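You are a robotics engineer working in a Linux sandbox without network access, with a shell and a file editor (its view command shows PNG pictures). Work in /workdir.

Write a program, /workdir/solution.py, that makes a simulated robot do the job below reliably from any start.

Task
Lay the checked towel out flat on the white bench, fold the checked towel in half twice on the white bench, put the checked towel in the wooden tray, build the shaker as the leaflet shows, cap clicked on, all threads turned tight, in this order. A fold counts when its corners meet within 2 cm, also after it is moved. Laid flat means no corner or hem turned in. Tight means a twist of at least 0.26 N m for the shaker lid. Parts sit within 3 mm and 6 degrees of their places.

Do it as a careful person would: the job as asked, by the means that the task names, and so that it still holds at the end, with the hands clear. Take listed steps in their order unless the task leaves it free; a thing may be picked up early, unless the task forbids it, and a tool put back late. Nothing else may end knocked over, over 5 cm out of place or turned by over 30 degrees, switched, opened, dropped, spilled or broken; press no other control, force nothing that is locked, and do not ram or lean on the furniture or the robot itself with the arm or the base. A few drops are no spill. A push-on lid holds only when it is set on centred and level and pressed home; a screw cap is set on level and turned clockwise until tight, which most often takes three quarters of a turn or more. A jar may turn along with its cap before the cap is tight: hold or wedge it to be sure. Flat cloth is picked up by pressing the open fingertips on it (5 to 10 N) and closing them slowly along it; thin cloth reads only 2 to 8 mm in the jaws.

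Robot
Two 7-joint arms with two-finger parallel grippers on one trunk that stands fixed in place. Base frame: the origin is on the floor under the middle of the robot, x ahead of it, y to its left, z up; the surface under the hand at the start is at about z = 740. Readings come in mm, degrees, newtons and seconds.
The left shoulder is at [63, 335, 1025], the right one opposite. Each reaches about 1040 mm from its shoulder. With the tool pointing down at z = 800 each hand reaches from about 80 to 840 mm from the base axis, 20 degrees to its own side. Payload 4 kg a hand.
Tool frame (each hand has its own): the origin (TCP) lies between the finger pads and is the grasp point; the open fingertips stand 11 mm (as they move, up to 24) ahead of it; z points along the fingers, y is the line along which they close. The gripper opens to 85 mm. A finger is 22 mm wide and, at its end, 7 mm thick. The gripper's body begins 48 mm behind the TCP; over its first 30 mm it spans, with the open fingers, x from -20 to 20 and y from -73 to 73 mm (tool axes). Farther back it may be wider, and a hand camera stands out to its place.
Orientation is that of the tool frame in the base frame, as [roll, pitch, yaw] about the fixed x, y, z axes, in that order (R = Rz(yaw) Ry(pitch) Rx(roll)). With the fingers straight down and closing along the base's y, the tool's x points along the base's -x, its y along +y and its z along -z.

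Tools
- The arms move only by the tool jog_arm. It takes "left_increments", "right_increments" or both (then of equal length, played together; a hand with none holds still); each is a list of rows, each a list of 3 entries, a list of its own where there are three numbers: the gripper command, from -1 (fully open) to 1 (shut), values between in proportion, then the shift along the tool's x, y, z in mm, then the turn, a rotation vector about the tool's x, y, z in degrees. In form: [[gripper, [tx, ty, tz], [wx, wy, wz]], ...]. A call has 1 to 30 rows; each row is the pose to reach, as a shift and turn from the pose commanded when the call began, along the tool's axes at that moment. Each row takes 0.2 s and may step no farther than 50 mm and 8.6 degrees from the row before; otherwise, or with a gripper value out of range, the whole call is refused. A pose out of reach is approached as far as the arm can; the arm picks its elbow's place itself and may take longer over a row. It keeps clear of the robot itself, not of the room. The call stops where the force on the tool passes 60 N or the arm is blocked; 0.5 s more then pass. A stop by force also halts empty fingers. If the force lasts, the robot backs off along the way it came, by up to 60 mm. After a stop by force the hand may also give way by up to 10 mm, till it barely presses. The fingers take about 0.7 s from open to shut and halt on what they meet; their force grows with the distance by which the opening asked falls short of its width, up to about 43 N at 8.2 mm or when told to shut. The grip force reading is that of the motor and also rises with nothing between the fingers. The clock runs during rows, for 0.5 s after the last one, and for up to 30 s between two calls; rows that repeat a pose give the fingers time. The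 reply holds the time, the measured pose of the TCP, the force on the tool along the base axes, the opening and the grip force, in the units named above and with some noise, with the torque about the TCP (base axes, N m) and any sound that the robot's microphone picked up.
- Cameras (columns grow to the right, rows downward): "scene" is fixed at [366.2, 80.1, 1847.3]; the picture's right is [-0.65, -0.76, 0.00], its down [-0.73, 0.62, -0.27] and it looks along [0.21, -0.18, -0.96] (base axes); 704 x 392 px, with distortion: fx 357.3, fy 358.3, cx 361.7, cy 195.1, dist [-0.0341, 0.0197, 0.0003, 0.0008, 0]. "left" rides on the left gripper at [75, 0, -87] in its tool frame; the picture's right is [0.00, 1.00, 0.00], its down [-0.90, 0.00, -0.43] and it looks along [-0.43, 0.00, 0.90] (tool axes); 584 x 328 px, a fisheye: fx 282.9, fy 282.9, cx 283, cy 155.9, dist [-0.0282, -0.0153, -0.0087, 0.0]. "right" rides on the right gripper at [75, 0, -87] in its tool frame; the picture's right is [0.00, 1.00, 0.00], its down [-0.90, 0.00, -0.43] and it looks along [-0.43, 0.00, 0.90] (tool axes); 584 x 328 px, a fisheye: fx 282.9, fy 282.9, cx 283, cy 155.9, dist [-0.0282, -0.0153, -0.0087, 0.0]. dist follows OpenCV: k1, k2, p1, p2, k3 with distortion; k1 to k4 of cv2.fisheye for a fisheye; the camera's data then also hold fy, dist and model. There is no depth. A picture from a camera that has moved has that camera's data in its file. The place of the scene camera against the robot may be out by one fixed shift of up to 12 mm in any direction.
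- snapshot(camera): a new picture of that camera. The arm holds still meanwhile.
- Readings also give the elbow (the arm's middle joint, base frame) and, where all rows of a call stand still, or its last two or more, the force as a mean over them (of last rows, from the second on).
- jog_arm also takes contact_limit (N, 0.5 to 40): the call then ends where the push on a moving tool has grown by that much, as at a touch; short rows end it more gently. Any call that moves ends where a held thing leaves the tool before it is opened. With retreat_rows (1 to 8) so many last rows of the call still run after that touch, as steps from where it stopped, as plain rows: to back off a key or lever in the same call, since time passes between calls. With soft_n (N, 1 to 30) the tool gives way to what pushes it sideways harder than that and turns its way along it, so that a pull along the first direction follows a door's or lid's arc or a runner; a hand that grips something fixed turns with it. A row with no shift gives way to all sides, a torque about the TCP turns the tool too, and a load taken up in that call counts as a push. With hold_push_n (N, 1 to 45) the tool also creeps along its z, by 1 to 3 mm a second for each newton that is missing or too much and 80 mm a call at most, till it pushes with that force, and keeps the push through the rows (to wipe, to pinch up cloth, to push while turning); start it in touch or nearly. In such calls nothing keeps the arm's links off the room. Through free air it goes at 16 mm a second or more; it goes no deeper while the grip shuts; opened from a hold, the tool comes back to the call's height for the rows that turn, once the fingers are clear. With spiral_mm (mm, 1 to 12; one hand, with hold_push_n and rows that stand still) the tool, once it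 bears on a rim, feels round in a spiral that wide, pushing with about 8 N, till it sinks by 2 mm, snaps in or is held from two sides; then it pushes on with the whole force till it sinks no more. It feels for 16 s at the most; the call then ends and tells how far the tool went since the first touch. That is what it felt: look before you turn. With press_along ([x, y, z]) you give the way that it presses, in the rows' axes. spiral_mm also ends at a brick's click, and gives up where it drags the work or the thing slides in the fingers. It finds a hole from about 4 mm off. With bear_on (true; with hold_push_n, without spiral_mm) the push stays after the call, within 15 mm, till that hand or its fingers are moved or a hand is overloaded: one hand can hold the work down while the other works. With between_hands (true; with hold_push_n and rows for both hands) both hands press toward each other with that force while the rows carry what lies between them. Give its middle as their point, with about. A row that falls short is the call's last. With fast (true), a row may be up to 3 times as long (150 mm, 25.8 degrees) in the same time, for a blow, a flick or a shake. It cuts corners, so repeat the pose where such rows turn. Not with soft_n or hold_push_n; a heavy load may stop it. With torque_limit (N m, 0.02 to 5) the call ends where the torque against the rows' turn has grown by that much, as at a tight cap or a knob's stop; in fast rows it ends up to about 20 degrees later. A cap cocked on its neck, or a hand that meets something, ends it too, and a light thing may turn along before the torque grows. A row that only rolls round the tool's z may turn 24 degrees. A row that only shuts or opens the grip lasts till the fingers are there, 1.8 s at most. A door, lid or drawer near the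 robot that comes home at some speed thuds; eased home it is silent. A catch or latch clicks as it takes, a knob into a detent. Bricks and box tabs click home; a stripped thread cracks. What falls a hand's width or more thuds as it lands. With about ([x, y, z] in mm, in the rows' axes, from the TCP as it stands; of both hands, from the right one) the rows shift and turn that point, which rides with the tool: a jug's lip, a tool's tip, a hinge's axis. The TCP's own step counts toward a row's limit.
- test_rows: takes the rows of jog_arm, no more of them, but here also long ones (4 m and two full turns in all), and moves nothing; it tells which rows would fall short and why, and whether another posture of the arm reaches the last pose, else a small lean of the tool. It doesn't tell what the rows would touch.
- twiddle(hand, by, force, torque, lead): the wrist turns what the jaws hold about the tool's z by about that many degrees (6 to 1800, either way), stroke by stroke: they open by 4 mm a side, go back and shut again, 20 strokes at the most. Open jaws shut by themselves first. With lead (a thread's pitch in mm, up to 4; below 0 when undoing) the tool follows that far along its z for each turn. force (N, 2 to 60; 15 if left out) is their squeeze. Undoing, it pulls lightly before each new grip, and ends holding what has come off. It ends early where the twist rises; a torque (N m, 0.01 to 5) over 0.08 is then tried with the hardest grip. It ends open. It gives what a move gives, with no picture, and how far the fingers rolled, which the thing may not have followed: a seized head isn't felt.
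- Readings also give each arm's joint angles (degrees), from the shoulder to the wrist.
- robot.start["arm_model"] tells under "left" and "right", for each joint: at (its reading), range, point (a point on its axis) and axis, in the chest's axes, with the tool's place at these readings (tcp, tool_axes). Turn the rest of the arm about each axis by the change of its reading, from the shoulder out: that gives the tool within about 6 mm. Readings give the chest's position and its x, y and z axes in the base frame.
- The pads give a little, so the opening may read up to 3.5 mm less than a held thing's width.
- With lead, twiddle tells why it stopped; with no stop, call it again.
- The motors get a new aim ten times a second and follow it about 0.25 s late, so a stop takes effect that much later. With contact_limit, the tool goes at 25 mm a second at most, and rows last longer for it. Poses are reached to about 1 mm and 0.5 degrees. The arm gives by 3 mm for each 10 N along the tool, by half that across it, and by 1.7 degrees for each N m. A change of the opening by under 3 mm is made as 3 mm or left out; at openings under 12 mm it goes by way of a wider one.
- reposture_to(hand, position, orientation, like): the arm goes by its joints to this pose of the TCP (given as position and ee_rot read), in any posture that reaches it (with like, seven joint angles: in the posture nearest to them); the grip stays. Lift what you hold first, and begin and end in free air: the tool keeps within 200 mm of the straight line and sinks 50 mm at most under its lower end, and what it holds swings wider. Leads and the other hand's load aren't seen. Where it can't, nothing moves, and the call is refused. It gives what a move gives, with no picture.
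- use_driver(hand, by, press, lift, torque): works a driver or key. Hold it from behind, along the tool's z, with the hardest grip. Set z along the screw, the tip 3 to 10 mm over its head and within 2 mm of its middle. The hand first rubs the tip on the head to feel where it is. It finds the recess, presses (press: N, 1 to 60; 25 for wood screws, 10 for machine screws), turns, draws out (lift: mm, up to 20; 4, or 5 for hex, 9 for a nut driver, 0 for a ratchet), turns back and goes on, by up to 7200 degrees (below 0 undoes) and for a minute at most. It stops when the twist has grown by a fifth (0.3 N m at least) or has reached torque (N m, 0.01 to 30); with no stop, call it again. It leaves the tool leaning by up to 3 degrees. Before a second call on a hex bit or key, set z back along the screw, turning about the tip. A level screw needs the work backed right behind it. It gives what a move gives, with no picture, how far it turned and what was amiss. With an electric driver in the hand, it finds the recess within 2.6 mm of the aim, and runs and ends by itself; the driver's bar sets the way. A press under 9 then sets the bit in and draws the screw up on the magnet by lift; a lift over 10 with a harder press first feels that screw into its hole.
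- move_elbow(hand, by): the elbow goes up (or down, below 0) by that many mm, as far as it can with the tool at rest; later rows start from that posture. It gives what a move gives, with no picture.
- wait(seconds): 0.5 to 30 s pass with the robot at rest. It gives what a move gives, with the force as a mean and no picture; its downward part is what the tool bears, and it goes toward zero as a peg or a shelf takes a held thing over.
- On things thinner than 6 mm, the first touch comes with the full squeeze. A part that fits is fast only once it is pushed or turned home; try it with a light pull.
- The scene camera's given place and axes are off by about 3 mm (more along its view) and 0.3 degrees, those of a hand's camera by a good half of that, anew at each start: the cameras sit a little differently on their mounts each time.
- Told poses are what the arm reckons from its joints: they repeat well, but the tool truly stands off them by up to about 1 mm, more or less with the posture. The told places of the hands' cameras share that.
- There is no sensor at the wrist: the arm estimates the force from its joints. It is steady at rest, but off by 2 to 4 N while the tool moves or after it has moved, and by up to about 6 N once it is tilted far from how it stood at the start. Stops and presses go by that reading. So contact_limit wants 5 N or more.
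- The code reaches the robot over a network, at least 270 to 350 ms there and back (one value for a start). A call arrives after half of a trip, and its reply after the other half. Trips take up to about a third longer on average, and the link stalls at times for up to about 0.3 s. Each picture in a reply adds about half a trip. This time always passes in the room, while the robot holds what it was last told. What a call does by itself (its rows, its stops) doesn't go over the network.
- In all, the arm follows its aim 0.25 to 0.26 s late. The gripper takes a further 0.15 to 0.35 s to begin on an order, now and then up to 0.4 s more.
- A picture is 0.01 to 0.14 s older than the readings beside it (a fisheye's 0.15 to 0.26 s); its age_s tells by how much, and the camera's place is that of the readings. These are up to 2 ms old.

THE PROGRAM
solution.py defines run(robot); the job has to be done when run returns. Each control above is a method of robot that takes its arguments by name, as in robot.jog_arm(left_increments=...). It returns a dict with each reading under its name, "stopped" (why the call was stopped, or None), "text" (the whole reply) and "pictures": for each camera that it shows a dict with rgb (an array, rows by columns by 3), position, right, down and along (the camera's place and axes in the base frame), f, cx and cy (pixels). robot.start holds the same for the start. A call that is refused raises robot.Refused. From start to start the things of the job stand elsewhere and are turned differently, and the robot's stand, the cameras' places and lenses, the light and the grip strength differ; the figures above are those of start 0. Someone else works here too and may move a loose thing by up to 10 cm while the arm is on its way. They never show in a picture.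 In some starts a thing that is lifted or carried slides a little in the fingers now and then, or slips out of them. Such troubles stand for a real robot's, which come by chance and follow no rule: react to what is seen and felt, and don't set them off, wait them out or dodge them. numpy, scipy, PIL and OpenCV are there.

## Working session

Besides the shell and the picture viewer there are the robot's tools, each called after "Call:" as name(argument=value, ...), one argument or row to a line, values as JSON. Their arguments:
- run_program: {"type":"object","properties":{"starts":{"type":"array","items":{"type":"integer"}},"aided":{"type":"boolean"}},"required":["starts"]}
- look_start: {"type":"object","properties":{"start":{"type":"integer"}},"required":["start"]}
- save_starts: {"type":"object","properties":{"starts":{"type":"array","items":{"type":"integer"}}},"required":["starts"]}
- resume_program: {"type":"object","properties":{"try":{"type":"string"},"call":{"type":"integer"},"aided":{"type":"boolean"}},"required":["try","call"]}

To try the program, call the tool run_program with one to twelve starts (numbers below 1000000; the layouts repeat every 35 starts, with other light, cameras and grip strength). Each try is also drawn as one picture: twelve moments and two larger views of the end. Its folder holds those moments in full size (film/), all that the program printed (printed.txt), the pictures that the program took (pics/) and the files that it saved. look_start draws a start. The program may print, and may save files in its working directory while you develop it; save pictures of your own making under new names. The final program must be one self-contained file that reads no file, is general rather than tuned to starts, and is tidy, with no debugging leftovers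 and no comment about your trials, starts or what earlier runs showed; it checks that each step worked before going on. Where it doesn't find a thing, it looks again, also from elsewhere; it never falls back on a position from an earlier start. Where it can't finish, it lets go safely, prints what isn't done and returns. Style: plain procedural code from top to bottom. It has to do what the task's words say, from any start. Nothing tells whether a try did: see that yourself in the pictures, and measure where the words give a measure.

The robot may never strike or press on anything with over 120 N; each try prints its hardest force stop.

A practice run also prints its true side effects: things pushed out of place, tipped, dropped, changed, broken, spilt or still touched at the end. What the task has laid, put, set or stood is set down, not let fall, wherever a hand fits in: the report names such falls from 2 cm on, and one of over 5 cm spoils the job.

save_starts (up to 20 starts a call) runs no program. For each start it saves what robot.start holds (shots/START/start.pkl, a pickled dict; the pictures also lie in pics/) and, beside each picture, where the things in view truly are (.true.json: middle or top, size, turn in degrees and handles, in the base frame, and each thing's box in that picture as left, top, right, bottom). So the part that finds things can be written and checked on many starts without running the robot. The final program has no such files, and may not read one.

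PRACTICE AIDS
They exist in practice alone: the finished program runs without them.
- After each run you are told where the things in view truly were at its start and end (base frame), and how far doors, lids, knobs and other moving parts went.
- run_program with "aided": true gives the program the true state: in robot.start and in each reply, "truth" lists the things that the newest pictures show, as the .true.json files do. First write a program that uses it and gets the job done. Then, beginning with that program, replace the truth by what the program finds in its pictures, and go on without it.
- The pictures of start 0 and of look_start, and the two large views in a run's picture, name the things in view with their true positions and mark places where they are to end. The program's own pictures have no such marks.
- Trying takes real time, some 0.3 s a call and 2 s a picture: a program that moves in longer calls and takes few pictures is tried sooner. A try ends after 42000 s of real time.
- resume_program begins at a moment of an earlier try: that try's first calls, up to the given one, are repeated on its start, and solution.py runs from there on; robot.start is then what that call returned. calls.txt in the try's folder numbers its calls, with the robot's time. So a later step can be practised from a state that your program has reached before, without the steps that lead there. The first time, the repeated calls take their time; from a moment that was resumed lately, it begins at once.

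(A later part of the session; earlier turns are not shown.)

```bash
cd /workdir; cat src/b_eyes.py
```

```text
# ---------------------------------------------------------------- pictures

PITCH = 39.0  # of the towel's checks


def bent(pic, angle):
    """Distance from the picture's centre, in focal lengths, of a ray at this angle to the camera's axis."""
    k = pic["dist"]
    return angle * (1 + k[0] * angle ** 2 + k[1] * angle ** 4 + k[2] * angle ** 6 + k[3] * angle ** 8)


def project(pic, points):
    d = np.asarray(points, float) - pic["position"]
    x, y, z = d @ np.array(pic["right"]), d @ np.array(pic["down"]), d @ np.array(pic["along"])
    r = np.hypot(x, y) + 1e-9
    scale = bent(pic, np.minimum(np.arctan2(r, z), 1.3)) / r
    return np.stack([pic["cx"] + pic["f"] * scale * x, pic["cy"] + pic["fy"] * scale * y], -1)


def prepared(pic, opening):
    """A hand camera's picture with the bench scaled to white, and with the pixels that the fingers leave free."""
    rgb = pic["rgb"].astype(np.float32)
    middle = rgb[:190, 70:-70].reshape(-1, 3)
    low, high = np.percentile(middle.min(1), (55, 92))
    white = np.median(middle[(middle.min(1) >= low) & (middle.min(1) <= high)], 0)
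    y, x = np.indices(rgb.shape[:2])
    x, y = (x - pic["cx"]) / pic["f"], (y - pic["cy"]) / pic["fy"]
    angles = np.linspace(0, 1.3, 100)
    angle = np.interp(np.hypot(x, y), bent(pic, angles), angles)
    z = np.hypot(x, y) / np.tan(angle + 1e-9) + 1e-9
    back = np.maximum(0.90 * y + 0.43 * z, 1e-6)
    ahead = 64 * (0.90 * z - 0.43 * y) / back - 87
    aside = abs(x) / back
    finger = (86 * aside > opening / 2 - 4) & ((64 * aside < opening / 2 + 14) | (ahead < -14))
    hidden = (ahead < -38) | (ahead < tip_reach(opening) + 3) & finger
    return dict(pic, rgb=rgb / white, free=~hidden & (angle < 0.98))


def snap(hand):
    reply = now["robot"].snapshot(camera=hand)
    log_snap(hand, reply)  #dev
    return prepared(reply["pictures"][hand], gap(hand))


def sample(pic, points, image=None):
    """The picture's values at a grid of points; nan where it does not show them."""
    uv = project(pic, points).astype(np.float32)
    image = (pic["rgb"] if image is None else image).astype(np.float32)
    image[~pic["free"]] = math.nan
    return cv2.remap(image, uv[..., 0], uv[..., 1], cv2.INTER_LINEAR, borderValue=(math.nan,) * 3)


def grid(centre, half, z, step):
    a = np.arange(-half, half + step / 2, step)
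    x, y = np.meshgrid(centre[0] + a, centre[1] + a, indexing="ij")
    return np.stack([x, y, np.full_like(x, z)], -1)


def disc(mm, step=2.0):
    n = int(mm / step) | 1
    return cv2.getStructuringElement(cv2.MORPH_ELLIPSE, (n, n))


def ramp(v, low, high):
    return np.clip((v - low) / (high - low), 0, 1).astype(np.float32)


def hue(pic, name):
    """How much each pixel has the colour of a thing, from 0 to 1."""
    rgb = cv2.GaussianBlur(pic["rgb"], (0, 0), 0.7)
    r, g, b = np.moveaxis(rgb / (rgb.sum(-1, keepdims=True) + 0.15), -1, 0)
    if name == "cap":
        return ramp(g - b, 0.06, 0.2) * ramp(g - r, 0.0, 0.04)
    if name == "ring":
        return cv2.morphologyEx(ramp(r - b, 0.08, 0.3) * ramp(r - g, 0.04, 0.14), cv2.MORPH_TOPHAT, disc(44))
    if name == "lid":
        return ramp(b - r, 0.08, 0.2) * ramp(b - g, 0.04, 0.1)
    if name == "bottle":
        return ramp(np.minimum(g, b) - r, 0.02, 0.06) * ramp(g - b, -0.07, -0.04)
    if name == "tray":
        return ramp(r - b, 0.08, 0.16) * ramp(g - b, 0.0, 0.03)
    plain = 1 - ramp(np.ptp(rgb, axis=-1) / (rgb.mean(-1) + 0.1), 0.25, 0.45)
    if name == "strainer":
        return np.log(rgb.mean(-1) + 0.1) * plain
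    grey = np.log(rgb.mean(-1) + 0.1)
    return np.minimum(abs(grey - cv2.medianBlur(grey, 5)) + abs(grey - cv2.GaussianBlur(grey, (0, 0), 2)) / 2, 0.15) * cv2.erode(plain, disc(14)) / 0.15


def band(inner, outer, step, reach):
    r = np.linalg.norm(grid((0, 0), reach, 0, step), axis=-1)
    k = ramp(r, inner - step / 2, inner + step / 2) ** (inner > 0) * (1 - ramp(r, outer - step / 2, outer + step / 2))
    return k / k.sum()


LOOKS = {"ball": (19, (9, 18), (23, 28), 0.2), "strainer": (22, (20, 25), (8, 17), 0.45), "ring": (6, (26, 30), (14, 23), 0.3),
         "lid": (14, (0, 29), (33, 39), 0.5), "cap": (10, (0, 13), (16, 21), 0.5)}


def spot(pic, name, centre, half, foot=TOP + 4, allowed=None):
    """The best match of a small part in a picture: its place and how clear it is (1 is the least that counts)."""
    height, inside, outside, least = LOOKS[name]
    points = grid(centre, half + 42, foot + height, 1.5)
    like = sample(pic, points, hue(pic, name))
    seen = np.isfinite(like).astype(np.float32)
    plus, minus = band(*inside, 1.5, 42), band(*outside, 1.5, 42)
    mean = lambda image, kernel: cv2.filter2D(image, -1, kernel, borderType=cv2.BORDER_CONSTANT)
    like = np.nan_to_num(like)
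    score = mean(like, plus) / (mean(seen, plus) + 1e-6) - mean(like, minus) / (mean(seen, minus) + 1e-6)
    good = (mean(seen, plus) > 0.9) & (mean(seen, minus) > 0.7) & (np.linalg.norm(points[..., :2] - centre[:2], axis=-1) < half)
    if allowed:
        good &= allowed(points)
    score = np.where(good, score, 0)
    i, j = np.unravel_index(score.argmax(), score.shape)
    near = np.linalg.norm(points - points[i, j], axis=-1) < 7
    weight = np.maximum(score[near] - 0.85 * score[i, j], 0) + 1e-9
    return weight @ points[near][:, :2] / weight.sum(), score[i, j] / least


def loop_heading(pic, centre, z):
    """The direction in which the ring's loop stands out."""
    turns = np.arange(0, 360, 5)
    like = sample(pic, np.array([[np.r_[centre, z] + r * heading(a) for r in range(36, 56, 2)] for a in turns]), hue(pic, "ring"))
    return bearing(np.nansum(like, 1) @ np.array([heading(a) for a in turns]))


def cap_pose(pic, centre):
    """The cap's tilt and the heading of its axis: 90 where its outline is square, 180 where its dark hollow shows."""
    points = grid(centre, 24, TOP + 14, 0.5)
    green = np.float32(points[sample(pic, points, hue(pic, "cap")) > 0.5][:, :2])
    _, (first, second), angle = cv2.minAreaRect(green)
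    shades = sample(pic, np.array([[np.r_[centre, TOP + 20] + r * heading(a) for a in range(0, 360, 15)] for r in (5, 11.5)]))
    inner, rim = np.median(shades[..., 1], 1)
    log("    >> cap pose", round(len(green) / 4 / (first + 0.5) / (second + 0.5), 2), round(first, 1), round(second, 1), round(angle), round(float(inner / rim), 2))  #dev
    if len(green) / 4 > 0.84 * (first + 0.5) * (second + 0.5):
        return 90, (angle + 90 * (first < second)) % 180 - 90
    return 180 * (inner < 0.6 * rim), 0


def bottle_axis(tilt, az):
    return heading(az) * math.sin(math.radians(tilt)) + UP * math.cos(math.radians(tilt))


def bottle_middle(x, y, tilt):
    return np.array([x, y, TOP + 2 + 75 * math.cos(math.radians(tilt)) + 29 * math.sin(math.radians(tilt))])


def bottle_misfit(views, x, y, tilt, az):
    """How badly the outline of a bottle in this pose matches the teal in the pictures: -1 is a perfect match."""
    axis, side = bottle_axis(tilt, az), heading(az + 90)
    angles = np.linspace(0, 2 * math.pi, 24, endpoint=False)[:, None]
    circle = np.cos(angles) * side + np.sin(angles) * np.cross(axis, side)
    shell = bottle_middle(x, y, tilt) + np.vstack([r * circle + along * axis for along, r in ((-75, 29), (50, 29), (75, 26.5))])
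    gain = total = 0
    for pic, like in views:
        outline = np.zeros(like.shape, np.uint8)
        cv2.fillConvexPoly(outline, cv2.convexHull(np.int32(project(pic, shell) * 16)), 255, cv2.LINE_AA, 4)
        outline = outline * pic["free"] / np.float32(255)
        gain += np.sum(outline * (2 * like - 1))
        total += like.sum()
    return -gain / max(total, 1)


def bottle_pose(pics, centre, half, allowed):
    """Fits a cylinder to the teal: its middle, its tilt and the heading of its mouth."""
    points = grid(centre, half, TOP + 30, 3.0)
    views, blobs = [], []
    for pic in pics:
        like = hue(pic, "bottle") * pic["free"]
        blob = cv2.morphologyEx(np.uint8(like > 0.5), cv2.MORPH_CLOSE, disc(30))
        count, labels = cv2.connectedComponents(cv2.morphologyEx(blob, cv2.MORPH_OPEN, disc(30)))
        found = [(sample(pic, points, labels == k) > 0.5) & allowed(points) for k in range(1, count)]
        if found and max(map(np.sum, found)) > 150:
            k = np.argmax(list(map(np.sum, found)))
            contours = cv2.findContours(np.uint8(labels == k + 1), cv2.RETR_EXTERNAL, cv2.CHAIN_APPROX_SIMPLE)[0]
            body = cv2.drawContours(np.zeros_like(blob), contours, -1, 1, -1)
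            views.append((pic, np.maximum(like * cv2.dilate(body, disc(14)), cv2.erode(body, disc(10)))))
            blobs.append((pic["position"][:2], points[found[k]][:, :2]))
    if not views:
        return None
    eye, blob = max(blobs, key=lambda b: len(b[1]))
    c = blob.mean(0)
    az = bearing(np.linalg.svd(blob - c, full_matrices=False)[2][0])

    def fit(pose, start, steps):
        f = minimize(lambda v: bottle_misfit(views, *pose(v)), start, method="Nelder-Mead",
                     options=dict(initial_simplex=np.vstack([start, start + np.diag(steps)]), xatol=0.3, fatol=1e-3, maxfev=170))
        return f.fun, pose(f.x)
    fits = [fit(lambda v: (*v, 0, 0), c + (eye - c) * 0.2, (12, 12))]
    if fits[0][0] > -0.88:
        fits += [fit(lambda v: (*v[:2], np.clip(v[2], 50, 90), v[3]), np.r_[c, 80, a], (15, 15, -20, 12)) for a in (az, az + 180)]
    misfit, (x, y, tilt, az) = min(fits)
    middle = bottle_middle(x, y, tilt)
    if tilt > 78:
        ends = np.array([[middle + 20 * UP + heading(az) * way * k for k in range(52, 66)] for way in (1, -1)])
        shade = np.nanmean([np.nanmean(sample(pic, ends), (1, 2)) for pic, _ in views], 0)
        tilt, az = 90, az + 180 * (shade[0] < shade[1])
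    return (middle, tilt, (az + 180) % 360 - 180) if misfit < -0.5 else None


def dark_checks(pic, z):
    """Where the dark squares of the towel's pattern lie."""
    points = grid(np.array(pic["position"]) + 60 * np.array(pic["along"]), 330, z, 2.0)
    grey = sample(pic, points).mean(-1)
    seen = np.isfinite(grey)
    grey = cv2.GaussianBlur(np.where(seen, grey, 0.9), (0, 0), 1.3)
    lows = (grey <= cv2.erode(grey, np.ones((9, 9)))) & (cv2.erode(np.uint8(seen), np.ones((7, 7))) > 0)
    lows[:12] = lows[-12:] = lows[:, :12] = lows[:, -12:] = False
    angles = np.arange(24) * math.pi / 12
    found = []
    for i, j in np.argwhere(lows):
        ring = grey[np.round(i + 8 * np.cos(angles)).astype(int), np.round(j + 8 * np.sin(angles)).astype(int)]
        if grey[i, j] < 0.52 * np.median(ring) and np.percentile(ring, 20) > 1.45 * grey[i, j]:
            weight = np.maximum(0.6 * grey[i, j] + 0.4 * np.percentile(ring, 20) - grey[i - 4:i + 5, j - 4:j + 5], 0)
            found.append(np.tensordot(weight, points[i - 4:i + 5, j - 4:j + 5, :2]) / weight.sum())
    return found


def lattice(pics, z):
    """The largest patch of dark squares in rows and columns: {(row, column): place}, rows counted from the far one, columns from the right."""
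    dots = []
    for pic in pics:
        for p in dark_checks(pic, z):
            twin = [k for k, q in enumerate(dots) if np.linalg.norm(p - q) < 14]
            if twin:
                dots[twin[0]] = (dots[twin[0]] + p) / 2
            else:
                dots.append(p)
    dots = np.array(dots).reshape(-1, 2)
    best, tried = {}, set()
    for seed in range(len(dots)):
        d = dots - dots[seed]
        d = d[abs(np.linalg.norm(d, axis=1) - PITCH) < 5]
        if seed in tried or len(d) != 4:
            continue
        axes = np.array([d[d[:, 0].argmax()], d[d[:, 1].argmax()]])
        if abs(np.linalg.det(axes)) < 0.85 * PITCH ** 2 or axes[0, 0] < 0.85 * PITCH:
            continue
        cells, used, todo = {(0, 0): dots[seed]}, {seed}, [(0, 0)]
        for i, j in todo:
            for step in ((1, 0), (-1, 0), (0, 1), (0, -1)):
                cell = (i + step[0], j + step[1])
                miss = np.linalg.norm(dots - cells[i, j] - step @ axes, axis=1)
                k = miss.argmin()
                if cell not in cells and k not in used and miss[k] < 11:
                    cells[cell] = dots[k]
                    used.add(k)
                    todo.append(cell)
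        tried |= used
        best = max(best, cells, key=len)
    if len(best) < 12:
        return {}
    index = np.array(list(best))
    right = max(range(index[:, 1].min(), index[:, 1].max()), key=lambda j: ((index[:, 1] >= j) & (index[:, 1] < j + 8)).sum() + 2 * (index[:, 1] == j).sum())
    far = max((i for i in index[:, 0] if (index[:, 0] == i).sum() >= 5), default=index[:, 0].max())
    return {(far - i, j - right): p for (i, j), p in best.items() if i <= far and 0 <= j - right < 8}


def check_at(cells, row, column):
    """The place of a square, reckoned from the nearest ones seen, and the towel's two directions there."""
    index, places = np.array(list(cells), float), np.array(list(cells.values()))
    away = abs(index - [row, column]) @ [1, 1.5]
    weight = 1 / (1 + away[:, None] ** 2 / 9)
    axes = np.linalg.lstsq(np.c_[index, np.ones(len(index))] * weight, places * weight, rcond=None)[0][:2]
    k = away.argmin()
    return places[k] + ([row, column] - index[k]) @ axes, -unit(axes[0]), unit(axes[1])


def towel_outline(pics, centre, half):
    """Points of the bench that the towel covers."""
    points = grid(centre, half, TOP + 3, 2.0)
    dots = np.array([p for pic in pics for p in dark_checks(pic, TOP + 3)]).reshape(-1, 2)
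    apart = np.linalg.norm(dots[:, None] - dots, axis=-1)
    dots = dots[(abs(apart - PITCH) < 6).sum(1) >= 2]
    cover = np.zeros(points.shape[:2], np.uint8)
    for i, j in np.int32((dots - points[0, 0, :2]) / 2):
        cv2.circle(cover, (j, i), 15, 1, -1)
    count, labels, stats, _ = cv2.connectedComponentsWithStats(cover)
    if count < 2 or stats[1:, 4].max() < 5000:
        return None
    return points[labels == 1 + stats[1:, 4].argmax()][:, :2]


def line_strength(pics, origin, angle, xs, ys):
    """For lines across the bench at these distances from origin: the share of each that shows an edge."""
    x, y = np.meshgrid(xs, ys, indexing="ij")
    points = np.r_[origin, TOP] + x[..., None] * heading(angle) + y[..., None] * heading(angle + 90)
    shares = []
    for pic in pics:
        shade = cv2.GaussianBlur(np.log(sample(pic, points) + 0.1), (3, 5), 0)
        step = abs(np.gradient(shade, axis=0)).max(-1) / (xs[1] - xs[0])
        seen = np.isfinite(step)
        shares.append((np.where(seen, np.tanh(step / 0.03), 0).sum(1), seen.sum(1)))
    return sum(s[0] for s in shares) / np.maximum(sum(s[1] for s in shares), len(ys) / 2)


def front_edge(pics, y, near, far):
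    """The x of the bench's front edge, between near and far: the last clear edge that runs right across."""
    found = []
    for pic in pics:
        xs = np.arange(near, far, 1.0)
        share = line_strength([pic], (0, y), 0, xs, np.arange(-130, 131, 3.0))
        if share.max() > 0.6:
            k = np.flatnonzero(share > 0.85 * share.max())[-1]
            weight = np.maximum(share - 0.7 * share.max(), 0) * (abs(xs - xs[k]) < 9)
            found.append(weight @ xs / weight.sum())
    return np.mean(found) if found and np.ptp(found) < 12 else None


def leaflet_foot(pics, y, near, far):
    """The first long edge behind the work: a function that gives its x at any y."""
    xs = np.arange(near, far, 2.0)
    turns = np.arange(-24, 25, 1.5)
    share = np.array([line_strength(pics, (0, y) + heading(0)[:2] * near, a, xs - near, np.arange(-150, 151, 5.0)) for a in turns])
    if share.max() < 0.33:
        return lambda at: far + 0 * at
    best = share.max(1).argmax()
    x = xs[np.flatnonzero(share[best] > 0.5 * share.max())[0]]
    a = math.radians(turns[best])
    return lambda at: near + (x - near) / math.cos(a) - math.tan(a) * (at - y)


def tray_pose(pics, centre, edge):
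    """The middle of the tray and the heading of its long side."""
    points = grid(centre, 360, TOP + 20, 4.0)
    likes = np.array([sample(pic, points, hue(pic, "tray")) for pic in pics])
    seen = np.isfinite(likes) & (points[..., 0] > edge + 15)
    like = np.where(seen, 2 * likes - 1, 0).sum(0) / np.maximum(seen.sum(0), 1)
    plate = grid((0, 0), 200, 0, 4.0)
    best = (0,)
    for angle in np.arange(-45, 45, 1.5):
        out = np.maximum(abs(plate @ heading(angle)) - 145, abs(plate @ heading(angle + 90)) - 110)
        kernel = np.clip(-out / 2, -1, 1) * (out < 16) * np.where(out < -16, 0.3, 1)
        score = cv2.filter2D(np.float32(like), -1, np.float32(kernel / abs(kernel).sum()), borderType=cv2.BORDER_CONSTANT)
        i, j = np.unravel_index(score.argmax(), score.shape)
        best = max(best, (score[i, j], angle, i, j))
    return (points[best[2:]][:2], best[1]) if best[0] > 0.3 else None


def hem_reach(pics, cells):
    """How far the stripes run on beyond the far row of squares, column by column."""
    reach = []
    for column in range(8):
        p, u, w = check_at(cells, 0, column)
        points = np.array([[np.r_[p + u * k + w * s, TOP + 3] for s in range(-16, 17, 2)] for k in range(10, 46, 2)])
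        pic = max(pics, key=lambda q: (np.isfinite(sample(q, points)).sum(), -np.linalg.norm(q["position"][:2] - p)))
        grey = sample(pic, points).mean(-1)
        sides = grey[:, -3:].mean(1) if column < 7 else grey[:, :3].mean(1)
        ended = grey[:, 5:12].min(1) > 0.8 * np.minimum(sides, grey[:, :3].mean(1))
        reach.append(8 + 2 * np.argmax(np.r_[ended, True]))
    return np.array(reach)


def end_check(pic, guess, along, across, slack=6):
    """The square near guess that lies farthest along and across."""
    dots = [p for p in dark_checks(pic, TOP + 4) if np.linalg.norm(p - guess) < 125]
    paired = [p for p in dots if np.linalg.norm(p - guess) < 75
              and any(abs(np.linalg.norm(p - q) - PITCH) < slack and (p - q) @ along > 30 for q in dots)]
    return max(paired, key=lambda p: p @ (along + across), default=None)


def stripes_end(pic, start, along, outward):
    """How far outward from a line along the towel's side its first cross stripe ends; 0 where that does not show."""
    offsets = np.arange(-18, 22.0)
    points = np.array([[np.r_[start + along * k + outward * s, TOP + 3] for s in offsets] for k in np.arange(0, 60, 1.5)])
    grey = cv2.blur(np.log(sample(pic, points).mean(-1) + 0.05), (1, 3))
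    dips = np.nan_to_num(np.minimum(grey[:-14], grey[14:]) - grey[7:-7]).max(0)
    striped = np.flatnonzero((dips[:-1] > 0.16) & (dips[1:] > 0.16))
    return offsets[striped[-1] + 1] if len(striped) and striped[-1] < len(offsets) - 3 else 0


def side_line(pic, start, along, outward):
    """How far outward from start the thin dark line of the towel's side runs, seen from close by."""
    offsets, best = np.arange(-20, 24, 0.5), (0, 0)
    for slope in np.arange(-0.2, 0.21, 0.04):
        points = np.array([[np.r_[start + along * k + outward * (s + slope * k), TOP + 3] for s in offsets] for k in np.arange(0, 50, 1.5)])
        grey = np.log(sample(pic, points).mean(-1) + 0.05)
        inner, middle, outer = grey[:, :-8], grey[:, 4:-4], grey[:, 8:]
        like = np.clip(np.minimum(inner, outer) - middle, -0.1, 0.1) + 0.3 * np.clip(outer - inner, -0.2, 0.2)
        score = np.nansum(like, 0) / np.maximum(np.isfinite(like).sum(0), 10)
        best = max(best, (score.max(), offsets[4 + score.argmax()]))
    return best[1]


def checks_shift(pics, place, expected):
    """How far the squares about this place have moved from one picture to the other, if that is near what is expected."""
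    before, after = (np.reshape(dark_checks(pic, TOP + 9), (-1, 2)) for pic in pics)
    steps = (after[:, None] - before[np.linalg.norm(before - place, axis=1) < 90]).reshape(-1, 2)
    steps = steps[np.linalg.norm(steps - expected, axis=1) < 18]
    log("    >> shift", np.round(expected), len(steps), np.median(steps, 0).round() if len(steps) else None)  #dev
    return np.median(steps, 0) if len(steps) >= 2 else np.array(expected)
```

```bash
cd /workdir; sed -n 1,290p src/c_towel.py
```

```text
# ---------------------------------------------------------------- holding cloth

def clamp(hands):
    """Shuts the fingers with their full force, which they only reach once they are off the bench."""
    play({hand: [here(hand, 6), here(hand, 6, 3 * UP), here(hand, 0, 3 * UP), here(hand, 0, 3 * UP)] for hand in hands})
    for _ in range(3):
        weak = [hand for hand in hands if now["reply"][hand + "_finger_force"] < 19]
        if weak:
            play({hand: [here(hand, gap(hand) + 4, UP), here(hand, 0, UP), here(hand, 0, UP)] for hand in weak})


def pinch(spots, opening):
    """Presses the open fingertips on the cloth at {hand: (place, yaw)} and closes them along it."""
    aim.update({hand: (yaw, UPRIGHT) for hand, (place, yaw) in spots.items()})
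    tilts = {hand: level_tilt(hand, np.r_[place, TOP + 8], yaw) for hand, (place, yaw) in spots.items()}
    log("    >> tilts", {hand: round(float(np.linalg.norm(t))) for hand, t in tilts.items()})  #dev
    glide({hand: by_tips(hand, np.r_[place, TOP + 60], yaw, tilts[hand], opening) for hand, (place, yaw) in spots.items()})
    for opening in (opening, opening + 6, opening + 12):
        goals = {hand: by_tips(hand, np.r_[place, TOP + 8], yaw, tilts[hand], opening) for hand, (place, yaw) in spots.items()}
        play({hand: line(pos(hand), rot(hand), *goal, step=99, count=3) + [goal] * 2 for hand, goal in goals.items()})
        closing = [opening] * 3 + list(np.linspace(opening, 13, (opening - 8) // 5))
        bear({hand: [here(hand, g, rot(hand)[:, 2] * (tip_reach(opening) - tip_reach(g))) for g in closing] for hand in spots}, 7)
        clamp(list(spots))
        spots = {hand: spots[hand] for hand in spots if gap(hand) < 0.5}
        if not spots:
            return
        play({hand: [here(hand, opening + 6)] * 2 for hand in spots})
    raise Trouble("the fingers did not catch the towel")


def sweep(goals, count, power=1.0, yaws=None, tilt=None):
    """Carries pinched cloth to {hand: fingertips}, starting and ending softly. With a power over 1 it goes across early."""
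    progress = np.cumsum(np.convolve(np.ones(count), np.ones(4))) / (4 * count)
    paths = {}
    for hand, goal in goals.items():
        start, (yaw0, tilt0) = tip(hand), aim[hand]
        aim[hand] = yaw1, tilt1 = yaws[hand] if yaws else yaw0, tilt0 if tilt is None else tilt
        offset = turn_vector(rot(hand) @ by_tips(hand, start, yaw0, tilt0)[1].T)
        paths[hand] = []
        for s in progress:
            tips = start + (goal - start) * [1 - (1 - s) ** power, 1 - (1 - s) ** power, s]
            r = by_tips(hand, tips, yaw0 + (yaw1 - yaw0) * s, np.multiply(tilt0, 1 - s) + np.multiply(tilt1, s))[1]
            r = turn(offset * (1 - s)) @ r
            paths[hand].append((tips - 24 * r[:, 2], r, 0))
    play(paths)
    check_held(goals)


def check_held(hands):
    if any(gap(hand) < 0.4 for hand in hands):
        raise Trouble("the towel slipped out of the fingers")


def has_layers(hand, count):
    return 0.9 * count - 0.2 < gap(hand) < count + 3.3


def let_go(hands, opening, rise=80):
    play({hand: [here(hand, opening)] * 3 + line(pos(hand), rot(hand), *here(hand, opening, (UP - rot(hand)[:, 2]) * rise / 2), count=5)
          for hand in hands})


def scoop(hand, place, inward, opening):
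    """Takes the cloth by an edge that lies on the bench: one finger holds it down while the other slides in under it."""
    def pose(g, lead=0):
        tilt = np.cross(np.r_[inward, 0], UP) * min(10, math.degrees(math.asin(2 / (g + 7))))
        p, r, _ = by_tips(hand, np.r_[place + inward * (opening - 10 - g / 2), TOP + 9], yaw_across(inward, 0), tilt, g)
        return p, r, max(13, g - lead)
    first = pose(opening)
    move(hand, first[0] + 40 * UP, first[1], opening)
    if move(hand, first[0], step=8, contact_limit=12):
        return False
    tw("scoop", hand)  #dev
    closing = [pose(g, 5) for g in np.linspace(opening, 13, (opening - 8) // 5)]
    bear({hand: [first] * 3 + closing}, 10, press_along=downward(hand))
    clamp([hand])
    log("    >> scoop", gap(hand))  #dev
    tw("scooped", hand)  #dev
    return has_layers(hand, 2)


def grip_overhang(hand, place, inward, r, opening, way, bite, layers):
    """Takes a hem that hangs over the bench's edge by its two faces, or else lets it be. The lower fingertip follows way: (inward, z)."""
    side = np.sign(r[:2, 1] @ inward)
    drift = 1.3 * (r[:2, 2] - inward * (r[:2, 2] @ inward)) / -r[2, 2]

    def pose(s, z, g=opening):
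        return by_finger(np.r_[place + inward * s + drift * (TOP + 8 - z), z], r, g, side)
    entry = pose(*way[0])
    move(hand, pose(way[0][0], TOP + 50)[0], r, opening)
    move(hand, pose(way[0][0], TOP + 8)[0])
    if move(hand, entry[0], step=5, contact_limit=10):
        deepest = way[0][1] + pos(hand)[2] - entry[0][2] + 2
        log("    !! deepest", deepest)  #dev
        if deepest > TOP - 10:
            raise Trouble("there is no room for the fingers beside the bench")
        way = [(s, max(z, deepest)) for s, z in way]
    play({hand: line(pos(hand), rot(hand), *pose(*way[1]), count=3) + [pose(*point) for point in way[2:] + way[-1:]]})
    tw("under", hand)  #dev
    last, z = way[-1]
    closing = [pose(last + (bite - last) * s, z, opening + (13 - opening) * s) for s in np.linspace(0, 1, 13)]
    play({hand: jaws_first(closing) + [pose(bite, z, 0)] * 3})
    if now["reply"][hand + "_finger_force"] < 19:
        clamp([hand])
    log("    >> overhang", gap(hand))  #dev
    if has_layers(hand, layers):
        return True
    tw("missed", hand)  #dev
    play({hand: jaws_first(closing[::-1]) + [pose(*point) for point in way[-1:] + way[::-1]] + [pose(way[0][0], TOP + 50)]})
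    return False


def slide_off(hand, way, opening):
    """Opens a little, with the lower finger kept still, draws the fingers out along this way and lifts them."""
    tips, r = tip(hand), rot(hand)
    shifts = [np.multiply(way, s) for s in (0, 0, 0, *range(0, 50, 5))]
    play({hand: [by_finger(tips + shift, r, opening, -1) for shift in shifts + [shifts[-1] + z * UP for z in (15, 50)]]})


# ---------------------------------------------------------------- the towel

LONG, WIDE = 452.0, 314.0


def look_pose(hand, centre):
    """A pose beside centre from which the hand's camera looks straight down."""
    side = 1 if hand == "left" else -1
    return np.r_[centre + [0, side * 165], TOP + 260], turn([-25 * side, 0, 0]) @ down(-90 * side), 85


def hover(centre):
    goals = {hand: look_pose(hand, np.array(centre, float)) for hand in HANDS}
    for hand in reversed(HANDS):
        if np.linalg.norm(turn_vector(goals[hand][1] @ rot(hand).T)) > 50:
            swing(hand, *goals[hand][:2])
    glide(goals)


def look_down(centre):
    hover(centre)
    return [snap(hand) for hand in HANDS]


def find_scene():
    """Finds the towel, the bench's front edge, the foot of the leaflet and the tray."""
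    first = [prepared(now["robot"].start["pictures"][hand], 85) for hand in HANDS]
    if now["reply"]["right_joint angles"][1] < 0 or now["reply"]["right_elbow"][1] < -450:
        call("move_elbow", hand="right", by=120)
    swing("left", [430, 200, 1080], down(-120))
    first.append(snap("left"))
    outline = towel_outline(first, (550, -100), 450)
    centres = [(520, -100), (520, 80), (520, -250)]
    if outline is not None:
        centres.insert(0, outline.mean(0))
    for _ in range(6):
        centre = centres.pop(0)
        mark("start")  #dev
        pics = look_down(centre)
        outline = towel_outline(pics, centre, 330)
        if outline is not None and np.linalg.norm(outline.mean(0) - centre) < 25:
            break
        if outline is not None:
            centres.insert(0, outline.mean(0))
        if not centres:
            raise Trouble("the towel was not found")
    if outline is None:
        raise Trouble("the towel was not found")
    middle, near = outline.mean(0), outline[:, 0].min()
    edge = front_edge(pics, middle[1], near - 150, near + 25) or front_edge(look_down(centre - [80, 0]), middle[1], near - 220, near + 25)
    if edge is None:
        raise Trouble("the bench's edge was not found")
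    scene.update(middle=middle, outline=outline, edge=edge, foot=leaflet_foot(pics, middle[1], edge + 385, edge + 560))
    scene["tray"] = tray_pose(first + pics, middle + [30, 320], edge) or look_at_tray(middle + [30, 320])
    log("    >> scene", middle.round(), round(edge, 1), [round(scene["foot"](middle[1] + y)) for y in (-156, 156)], scene["tray"])  #dev
    return pics


def look_at_tray(guess):
    for shift in ((0, -50), (0, 70), (110, 0), (-90, 0)):
        p = np.r_[guess + shift, TOP + 280]
        swing("left", p, lean("left", p, -90))
        mark("tray")  #dev
        tray = tray_pose([snap("left")], guess, scene["edge"])
        if tray:
            log("    >> tray", tray)  #dev
            return tray
    raise Trouble("the tray was not found")


def tray_rim(near, far):
    """The y of the tray's rightmost point between these distances from the bench's edge."""
    centre, angle = scene["tray"]
    corners = [centre + (a * heading(angle) + b * heading(angle + 90))[:2] for a, b in ((-145, 110), (-145, -110), (145, -110), (145, 110))]
    rim = np.vstack([np.linspace(a, b, 40) for a, b in zip(corners, corners[1:])])
    return rim[(rim[:, 0] > scene["edge"] + near) & (rim[:, 0] < scene["edge"] + far), 1].min(initial=1000)


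def nudge_tray():
    """Slides the tray a little to the left where it leaves the towel too little room. Tells whether it did."""
    need = min(40, scene["middle"][1] + max(191 - tray_rim(-50, 240), 161 - tray_rim(-50, LONG + 13)))
    log("    >> nudge", round(need))  #dev
    if need < 8:
        return False
    centre, angle = scene["tray"]
    pose = lambda s, z: by_tips("left", np.r_[centre, TOP + z] + s * heading(angle + 90), angle - 90, opening=85)
    move("left", *pose(60, 140))
    move("left", *pose(60, 16), step=20)
    move("left", *pose(93 + need, 16), step=6, contact_limit=25)
    play({"left": [here("left", 85, shift) for shift in ((0, -12, 0), (0, -12, 120))]})
    scene["tray"] = look_at_tray(centre + [0, need])
    return True


def nudge_leaflet():
    """Slides the leaflet a little back where it leaves the towel too little room. Tells whether it did."""
    ys = {"left": scene["middle"][1] + 50, "right": scene["middle"][1] - 140}
    need = {hand: np.clip(scene["edge"] + LONG - 5 - scene["foot"](y), -14, 36) for hand, y in ys.items()}
    log("    >> leaflet", need)  #dev
    if max(need.values()) < 18:
        return False
    hover(scene["middle"])

    def pose(hand, s, z):
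        side = 1 if hand == "left" else -1
        return by_tips(hand, np.array([scene["foot"](ys[hand]) - 7 + s, ys[hand], TOP + z + 3]), -90 * side, (-20 * side, 0, 0))
    play({hand: [pose(hand, -40, 90), pose(hand, -14, 30), pose(hand, -14, 9), pose(hand, -14, 9)] for hand in HANDS})
    tw("leaflet", "left")  #dev
    play({hand: line(pos(hand), rot(hand), *pose(hand, need[hand], 9), count=10) for hand in HANDS}, contact_limit=12)
    tw("leaflet pushed", "left")  #dev
    play({hand: [here(hand, 0, shift) for shift in ((-10, 0, 8), (-50, 0, 90))] for hand in HANDS})
    return True


def pinch_row(cells, row, left, right, opening):
    """Pinches the towel with both hands, at these offsets (away, to the left) from the two outer squares of a row."""
    a, b = check_at(cells, row, 7)[0], check_at(cells, row, 0)[0]
    across = unit(a - b)
    axes = np.array([-left_of(across), across])
    pinch({"left": (a + left @ axes, yaw_across(axes[0], -90)), "right": (b + right @ axes, yaw_across(axes[0], 90))}, opening)


def lay_back(y, longer):
    """Lifts the pinched towel, so that its flaps fall open, and lays it down with its far hem first. It hangs longer by {hand: mm}."""
    near = min(scene["edge"], math.sqrt(700 ** 2 - (SHOULDER["left"][1] - y - 135) ** 2) - 237)
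    left, right = tip("left"), tip("right")
    sides = {"left": left[1], "right": right[1] + 4}
    sweep({hand: np.array([left[0] - 33, sides[hand], TOP + 290 + longer[hand]]) for hand in HANDS}, 12, yaws={"left": -90, "right": 90})
    y -= (sides["left"] + sides["right"]) / 2
    sweep({hand: np.array([near + 380, y + sides[hand], TOP + 270 + longer[hand]]) for hand in HANDS}, 7)
    sweep({hand: np.array([near + 125 - longer[hand], y + sides[hand], TOP + 35 + 0.7 * longer[hand]]) for hand in HANDS}, 14, 1.35)
    let_go(HANDS, 45)


def shake_out(pics, y):
    """Takes the crumpled towel at two squares on its far side and lays it down anew."""
    outline = towel_outline(pics, scene["middle"], 330)
    if outline is None:
        raise Trouble("the towel was lost from sight")
    dots = np.array([p for pic in pics for p in dark_checks(pic, TOP + 4)])

    def square(offset):
        nearest = dots[np.linalg.norm(dots - outline.mean(0) - offset, axis=1).argmin()]
        return dots[np.linalg.norm(dots - nearest, axis=1) < 14].mean(0)
    pinch({"left": (square((34, 129)) + [14.5, -5], -90), "right": (square((72, -140)) + [8, -18], 90)}, 50)
    lay_back(y - 18, {"left": 0, "right": 35})


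def drape(cells, reach, y, far):
    """Hangs the towel by the ends of its far hem in front of the bench, and draws it up over the edge till that hem is at far."""
    def hold(columns, aside):
        seen = [column for column in columns if (0, column) in cells] or columns[:1]
        column = next((column for column in seen if reach[column] >= 22), seen[0])
        return 14 if reach[column] >= 22 else -5, aside if column == columns[0] else PITCH * (column - columns[0])
    edge = scene["edge"]
    holds = {"left": hold((7, 6, 5), -5), "right": hold((0, 1, 2), -19)}
    pinch_row(cells, 0, holds["left"], holds["right"], 46)
    span = 7 * PITCH + holds["left"][1] - holds["right"][1]
    span = np.clip(np.linalg.norm(tip("left") - tip("right")), span - 8, span + 1)
    sides = {"left": y + span / 2, "right": y - span / 2}
    to = lambda x, z, way: {hand: np.array([x, sides[hand], z]) + way * (holds[hand][0] - 14) for hand in HANDS}
    sweep(to(edge - 25, TOP + 445, UP), 22, 0.8, {"left": -90, "right": 90})
    sweep(to(edge - 20, TOP + 260, UP), 6)
    sweep(to(far - 32, TOP + 25, heading(0)), 22)
    sweep(to(far - 32, TOP + 8, heading(0)), 2)
    play({hand: [here(hand, 14, (x, 0, 0)) for x in (0, 0, 5.5, 11, 16.5, 22)]
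          + [here(hand, 30, (22 - 17 * s, 0, 70 * s)) for s in (0.25, 0.5, 0.75, 1)] for hand in HANDS})
```

```bash
cd /workdir; sed -n 290,580p src/c_towel.py
```

```text
def row_counts(cells, rows):
    return np.array([sum((row, column) in cells for column in range(8)) for row in range(rows)])


def lies_flat(cells, reach, least, far):
    """All rows of squares show, but for one that hangs over the bench's edge, and the far hem runs out fully in at least so many columns."""
    counts = row_counts(cells, 11)
    if counts[:10].min() < 6 or counts[:10].sum() < 77 or ((reach >= 22) & (reach <= 40)).sum() < least:
        return False
    return counts[10] >= 5 or check_at(cells, 10, 4)[0][0] < scene["edge"] + 10 and check_at(cells, 0, 4)[0][0] > far - 58


def lay_flat(pics):
    y = min(scene["middle"][1] + 8, tray_rim(-50, LONG + 13) - WIDE / 2 - 12)
    far = min(scene["foot"](y - WIDE / 2) + 2, scene["foot"](y + WIDE / 2) + 2, scene["edge"] + LONG + 13)
    cells, reach = {}, None
    for attempt in range(8):
        counts = row_counts(cells, 10)
        try:
            if counts[7:].sum() >= 16:
                mark("l1")  #dev
                pinch_row(cells, 6, (0, -13), (0, -10), 46)
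                lay_back(y, {"left": 35, "right": 35})
            elif counts[:4].sum() >= 18:
                mark("flat")  #dev
                drape(cells, reach, y, far)
            else:
                mark("l1")  #dev
                shake_out(pics, y)
        except Trouble:
            log("    !! flat step failed")  #dev
            let_go_safely()
        pics = look_down((scene["edge"] + 215, y))
        cells = scene["cells"] = lattice(pics, TOP + 2.5)
        reach = hem_reach(pics, cells) if cells else None
        log("    >> rows", row_counts(cells, 11), reach)  #dev
        if lies_flat(cells, reach, 5 - attempt // 2, far):
            return
    raise Trouble("the towel would not lie flat")


def fold_across():
    """Lifts the towel by its middle line, so that it hangs doubled, and draws it on to the bench with its hems overhanging."""
    edge = scene["edge"]
    y = min(scene["middle"][1] + 8, tray_rim(-50, 240) - 186)
    pinch_row(scene["cells"], 5, (4, -13), (6, -10), 44)
    span, skew = np.linalg.norm(tip("left") - tip("right")), 10
    left = y + WIDE / 2 - 18
    to = lambda x, z: {"left": np.array([x, left, z]), "right": np.array([x, left - span, z])}
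    sweep(to(tip("left")[0], TOP + 250), 10, yaws={"left": -90, "right": 90})
    sweep(to(edge - 40, TOP + 250), 9)
    sweep(to(edge - 20, TOP + 160), 4)
    goals, slant = to(edge + 184, TOP + 12), math.degrees(skew / span)
    goals["right"][0] += skew
    sweep(goals, 18, yaws={"left": slant - 90, "right": slant + 90}, tilt=(0, 20, 0))
    let_go(HANDS, 30)
    for shift in (165, 130):
        mark("f1")  #dev
        scene["views"] = look_down((max(edge + shift, 235 + shift), y))
        scene["cells"] = lattice(scene["views"], TOP + 6)
        counts = row_counts(scene["cells"], 8)
        log("    >> rows", counts)  #dev
        if counts[1:5].sum() >= 26 and counts[6:].sum() <= 3:
            return
    raise Trouble("the first fold is not even")


def carry(goals, rolls, count):
    """Carries the flap to {hand: fingertips}, while the hands roll to {hand: roll}."""
    paths = {}
    for hand, goal in goals.items():
        start, roll = tip(hand), now[hand + " roll"]
        offset = turn_vector(rot(hand) @ rolled(hand, start, roll).T)
        paths[hand] = []
        for s in np.arange(1, count + 1) / count:
            tips = start + (goal - start) * s
            r = turn(offset * (1 - s)) @ rolled(hand, tips, roll + (rolls[hand] - roll) * s)
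            paths[hand].append((tips - 24 * r[:, 2], r, 0))
        now[hand + " roll"] = rolls[hand]
    play(paths)
    check_held(goals)


def tension():
    return (now["reply"]["left_force"][0] - now["reply"]["right_force"][0]) / 2


def take_left_side(cells):
    """The left hand takes the two overhanging corners and lifts the left edge by them. Then the right takes the far end of that edge."""
    edge, ahead, leftward = scene["edge"], np.array([1.0, 0]), np.array([0, 1.0])
    square, away, across = check_at(cells, 5, 7)
    side = (square + 13 * across)[1]
    corner = np.array([edge - 16, side - 6 + stripes_end(scene["views"][0], np.array([edge - 2, side]), ahead, leftward)])
    log("    >> left side", round(corner[1] + 6 - side))  #dev
    above = np.r_[corner + 20, TOP + 120]
    swing("left", above, rolled("left", above, -28, 12))
    square = check_at(cells, 0, 7)[0]
    above = np.r_[square + [0, -145], TOP + 190]
    swing("right", above, lean("right", above, 0))
    play({"right": [by_tips("right", np.r_[square - 20 * away - 30 * across, TOP + z], 0, (0, 15, 0)) for z in (60, 60, 30, 12, 12)]})
    bear({"right": [here("right", 0)] * 4}, 9, press_along=downward("right"), bear_on=True)
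    way = [(-16, TOP - 41), (16, TOP - 40), (16, TOP - 25), (19, TOP - 8), (26, TOP + 7)]
    r = rolled("left", np.r_[corner, TOP], -28, 12)
    if not any(grip_overhang("left", corner + shift, -leftward, r, 85, way, 33, 2) for shift in ((0, 0), (1, 4), (2, -4), (0, 9))):
        raise Trouble("the fingers did not catch the two corners")
    tw("c shut", "left")  #dev
    move("right", pos("right") + 25 * UP, step=10)
    now.update({"left roll": -28, "right roll": 0})
    carry({"left": tip("left") + [3 - 75 * rot("left")[0, 2], -13, 53]}, {"left": -15}, 6)
    for attempt in range(5):
        above = np.r_[square + [0, -10], TOP + 120]
        move("right", above, lean("right", above, 0), 80)
        mark("rod")  #dev
        seen = end_check(snap("right"), square, ahead, leftward, 11)
        log("    >> rod end moved", None if seen is None else (seen - square).round())  #dev
        if seen is not None and (seen - square)[1] > -20 and np.linalg.norm(seen - square) < 45:
            square = seen
        place = square - 10 * away + (5 - min(attempt, 3)) * across
        place[1] = max(place[1] - 4, min(place[1], tray_rim(place[0] - edge - 14, place[0] - edge + 14) - 26))
        if scoop("right", place, -across, 44):
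            return
        let_go(["right"], 44, 40)
    raise Trouble("the fingers did not catch the end of the fold")


def slid_by(pics, corner, along):
    """How far the lower half has slid to the left at its near and its far end, going by its outer squares."""
    dots = np.array([p for pic in pics for p in dark_checks(pic, TOP + 4)]).reshape(-1, 2) - corner
    ahead, off = dots @ along, dots @ left_of(along) - 32
    shown = (abs(off) < 24) & (ahead > 5) & (ahead < 240) & (dots[:, 0] + corner[0] > scene["edge"] + 10)
    outer = shown & ~(shown & (abs(ahead - ahead[:, None]) < 15) & (off < off[:, None] - 10)).any(1)
    halves = [(np.median(ahead[half]), np.median(off[half])) for half in (outer & (ahead < 120), outer & (ahead >= 120)) if half.any()]
    log("    >> outer", np.round(halves).tolist())  #dev
    if len(halves) == 2 and halves[1][0] - halves[0][0] > 100:
        return np.polyval(np.polyfit(*np.transpose(halves), 1), (0, LONG / 2))
    return [np.median(off[outer]) if outer.any() else 0] * 2


def lower_corners(y):
    """The two right corners of the half that lies on the bench, which are expected at about this y."""
    ahead, leftward = np.array([1.0, 0]), np.array([0, 1.0])
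    mark("f2 top")  #dev
    near = end_check(snap("left"), np.array([scene["edge"] + 30, y + 36]), -ahead, -leftward)
    far = end_check(snap("right"), np.array([scene["edge"] + 235, y + 30]), ahead, -leftward)
    log("    >> base", near, far)  #dev
    if near is None and far is None:
        raise Trouble("the towel's lower half was not seen")
    near, far = far - [203, -20] if near is None else near, near + [203, -20] if far is None else far
    along = unit(far - near)
    return near - 25 * along - 32 * left_of(along), far + 3 * along - 32 * left_of(along)


def fold_along():
    """Turns the left half over on to the right one like a page, and aims it at where the lower corners are seen."""
    square, away, across = check_at(scene["cells"], 5, 0)
    near = square - 22 * away - 32 * across
    take_left_side(scene["cells"])
    edge, span, slack = scene["edge"], np.linalg.norm(tip("right") - tip("left")) + 1, math.inf

    def flap(x, y, z, far_y, far_z, left_roll, right_roll, count):
        """Carries the flap on, and brings the hands closer for the next step where they stretch its edge."""
        nonlocal span
        far = np.array([x + math.sqrt(span ** 2 - (far_y - y) ** 2 - (far_z - z) ** 2), far_y, TOP + far_z])
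        carry({"left": np.array([x, y, TOP + z]), "right": far}, {"left": left_roll, "right": right_roll}, count)
        if tension() > slack + 1.8:
            span = max(span - tension() + slack, 195)
    y = tip("right")[1] - 8
    rest = max(min(tray_rim(-50, 240) - 222, scene["middle"][1] - 36), near[1] + 30)
    flap(edge + 12, y, 55, y + 4, 50, -15, -10, 6)
    span, slack = np.clip(span + 11, 204, 211), np.clip(tension(), 0, 1.5)
    flap(edge + 12, rest + 245, 74, rest + 268, 76, -10, -5, 8)
    flap(edge + 14, rest + 174, 130, rest + 192, 129, 0, 0, 6)
    near, far = lower_corners(rest)

    def approach(short, z, far_z, roll, count):
        log("    >> corners", near.round(), far.round())  #dev
        flap(near[0] + 9, near[1] + 39 + short, z, far[1] + 32 + short, far_z, roll, roll * 8 / 7, count)
    approach(128, 127, 130, 0, 2)
    approach(92, 100, 123, 13, 4)
    for step in ((52, 62, 102, 26, 5), (22, 36, 72, 31, 4)):
        approach(*step)
        mark("f2 pull")  #dev
        slid = slid_by([snap(hand) for hand in HANDS], near, unit(far - near))
        near, far = near + [0, slid[0]], far + [0, slid[1]]
    for step in ((7, 21, 44, 34, 3), (1, 14, 22, 35, 2)):
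        approach(*step)
        along = unit(far - near)
        mark("f2 low")  #dev
        near = near + [0, 2 - side_line(snap("left"), near + along * max(-2, edge - 6 - near[0]), along, -left_of(along))]
    approach(0, 12, 15, 35, 2)
    tw("f2 laid", "left")  #dev
    slide_off("right", (0.15, -0.8, 0.5), 26)
    tw("f2 far off", "right")  #dev
    slide_off("left", (-1, 0, 0), 13)
    tw("f2 open", "left")  #dev
    above = np.r_[max(near[0] + 80, 380), near[1] + 300, TOP + 220]
    move("left", above, lean("left", above, 0), 85)
    scene["packet"] = near, unit(far - near)
    check_packet(near)


def check_packet(corner):
    """The squares of the top layer must lie in rows that end about over this corner of the lower one."""
    middle = corner + [LONG / 4, WIDE / 4]
    for shift, height in ((25, 230), (-20, 190), (-60, 150)):
        p = np.r_[middle + [shift, 0], TOP + height]
        move("right", p, lean("right", p, 0), 85)
        mark("packet")  #dev
        pic = snap("right")
        cells = lattice([pic], TOP + 9)
        rows = np.flatnonzero(row_counts(cells, 8) >= 2)
        log("    >> packet", row_counts(cells, 8))  #dev
        if 3 <= len(rows) <= 6 and np.linalg.norm(check_at(cells, rows[-1], 0)[0] - corner - [33, 0]) < 55:
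            return
    if towel_outline([pic], middle, 200) is None:
        raise Trouble("the folded towel was not found")
    print("The folded towel's top layer is not smooth.")


def take_packet(r):
    """The right hand slides the packet a little over the bench's edge, and the left takes all its layers there."""
    edge, (corner, along) = scene["edge"], scene["packet"]
    x, y = corner + along * LONG / 2 + left_of(along) * (WIDE / 4 - 5) + [32, 0]
    aside, above = np.array([x, y - 170, TOP + 220]), np.array([edge - 12, corner[1] + 30, TOP + 130])
    move("right", aside, lean("right", aside, 0), 70)
    swing("left", above, r)
    play({"right": [by_tips("right", np.array([x, y, TOP + z]), 0, opening=70) for z in (90, 60, 25, 8, 2, 2)]})
    free, overhang, shy = 22, 22, np.interp(edge, (230, 330), (6, 0))
    for _ in range(4):
        mark("t pushed")  #dev
        pics = [snap("left")]
        while corner[0] > edge - overhang + 3 and len(pics) < 9:
            short = min(corner[0] - edge + overhang, 22)
            log("    >> short", round(short), corner.round())  #dev
            shifts = np.linspace(0, short + free, 3 + int(short + free) // 4)
            play({"right": [here("right", 70, (-shift, 0, 0)) for shift in (*shifts[1:], shifts[-1])]})
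            pics.append(snap("left"))
            corner, free = corner + checks_shift(pics[-2:], corner + [50, 45], (-0.5 * short - 2, 0)), 0
        log("    >> hem", corner.round())  #dev
        deep = min(edge - 7 - corner[0], 27)
        depth = 22 if deep < 21 or edge < 260 else 32
        way = [(-12, TOP - depth), (deep - shy, TOP - depth + 1), (deep - 0.7 * shy, TOP - depth / 2), (deep, TOP - 4), (deep + 5, TOP + 10)]
        if grip_overhang("left", corner + [0, 30], np.array([1.0, 0]), r, 85, way, deep + 9 + shy, 4):
            tw("t pinched", "left")  #dev
            play({"right": [here("right", 70, shift) for shift in ((6, 0, 8), (8, 0, 50), (40, -200, 190))]})
            return
        move("left", above)
        overhang = min(overhang + 5, 32, edge - 205)
    raise Trouble("the fingers did not catch all the layers")


def put_in_tray():
    """Lifts the packet by its hems and draws it over the tray's far rim down into the tray."""
    centre, angle = scene["tray"] = look_at_tray(scene["tray"][0])
    slope = np.interp(scene["edge"], (230, 330), (30, 42))
    sideways = np.clip((-200 - scene["packet"][0][1]) / 4.7, 0, 16)

    def slant(yaw, back):
        return turn_vector(turn(heading(yaw + 90) * -back) @ turn(heading(yaw) * -sideways))
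    take_packet(turn(slant(0, slope)) @ down(-90))
    aim["left"] = (-90, slant(0, slope))
    sweep({"left": np.r_[tip("left")[:2] + [170, 0], TOP + 290]}, 15, 0.8, tilt=slant(0, 0))
    along = heading(angle)[:2]
    sweep({"left": np.r_[centre + 160 * along, TOP + 290]}, 14, yaws={"left": angle - 90}, tilt=slant(angle, 0))
    tw("t hang", "left")  #dev
    sweep({"left": np.r_[centre + 160 * along, TOP + 255]}, 3)
    sweep({"left": np.r_[centre - 86 * along - 44 * left_of(along), TOP + 15]}, 22, 1.2, tilt=slant(angle, 30))
    tw("t laid", "left")  #dev
    tips, r = tip("left"), rot("left")
    side = np.sign(r[:2, 1] @ along)
    retreat = [(6, 0, 13), (6, 0, 13), (10, 0, 20), (10, 0, 26), (10, 0, 26)] + [(10 + 4 * k, 7 * k, 26) for k in range(1, 9)]
    play({"left": [by_finger(tips + np.r_[-along * back, z], r, opening, side) for back, z, opening in retreat]})
    for shift in (-25, 30):
        p = np.r_[centre + [0, shift], TOP + 230]
        move("left", p, lean("left", p, -90), 85)
        mark("end")  #dev
        outline = towel_outline([snap("left")], centre, 220)
        log("    >> in tray", None if outline is None else (outline.mean(0) - centre).round())  #dev
        if outline is not None and np.linalg.norm(outline.mean(0) - centre) < 50:
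            return
    raise Trouble("the towel does not lie well inside the tray")
```

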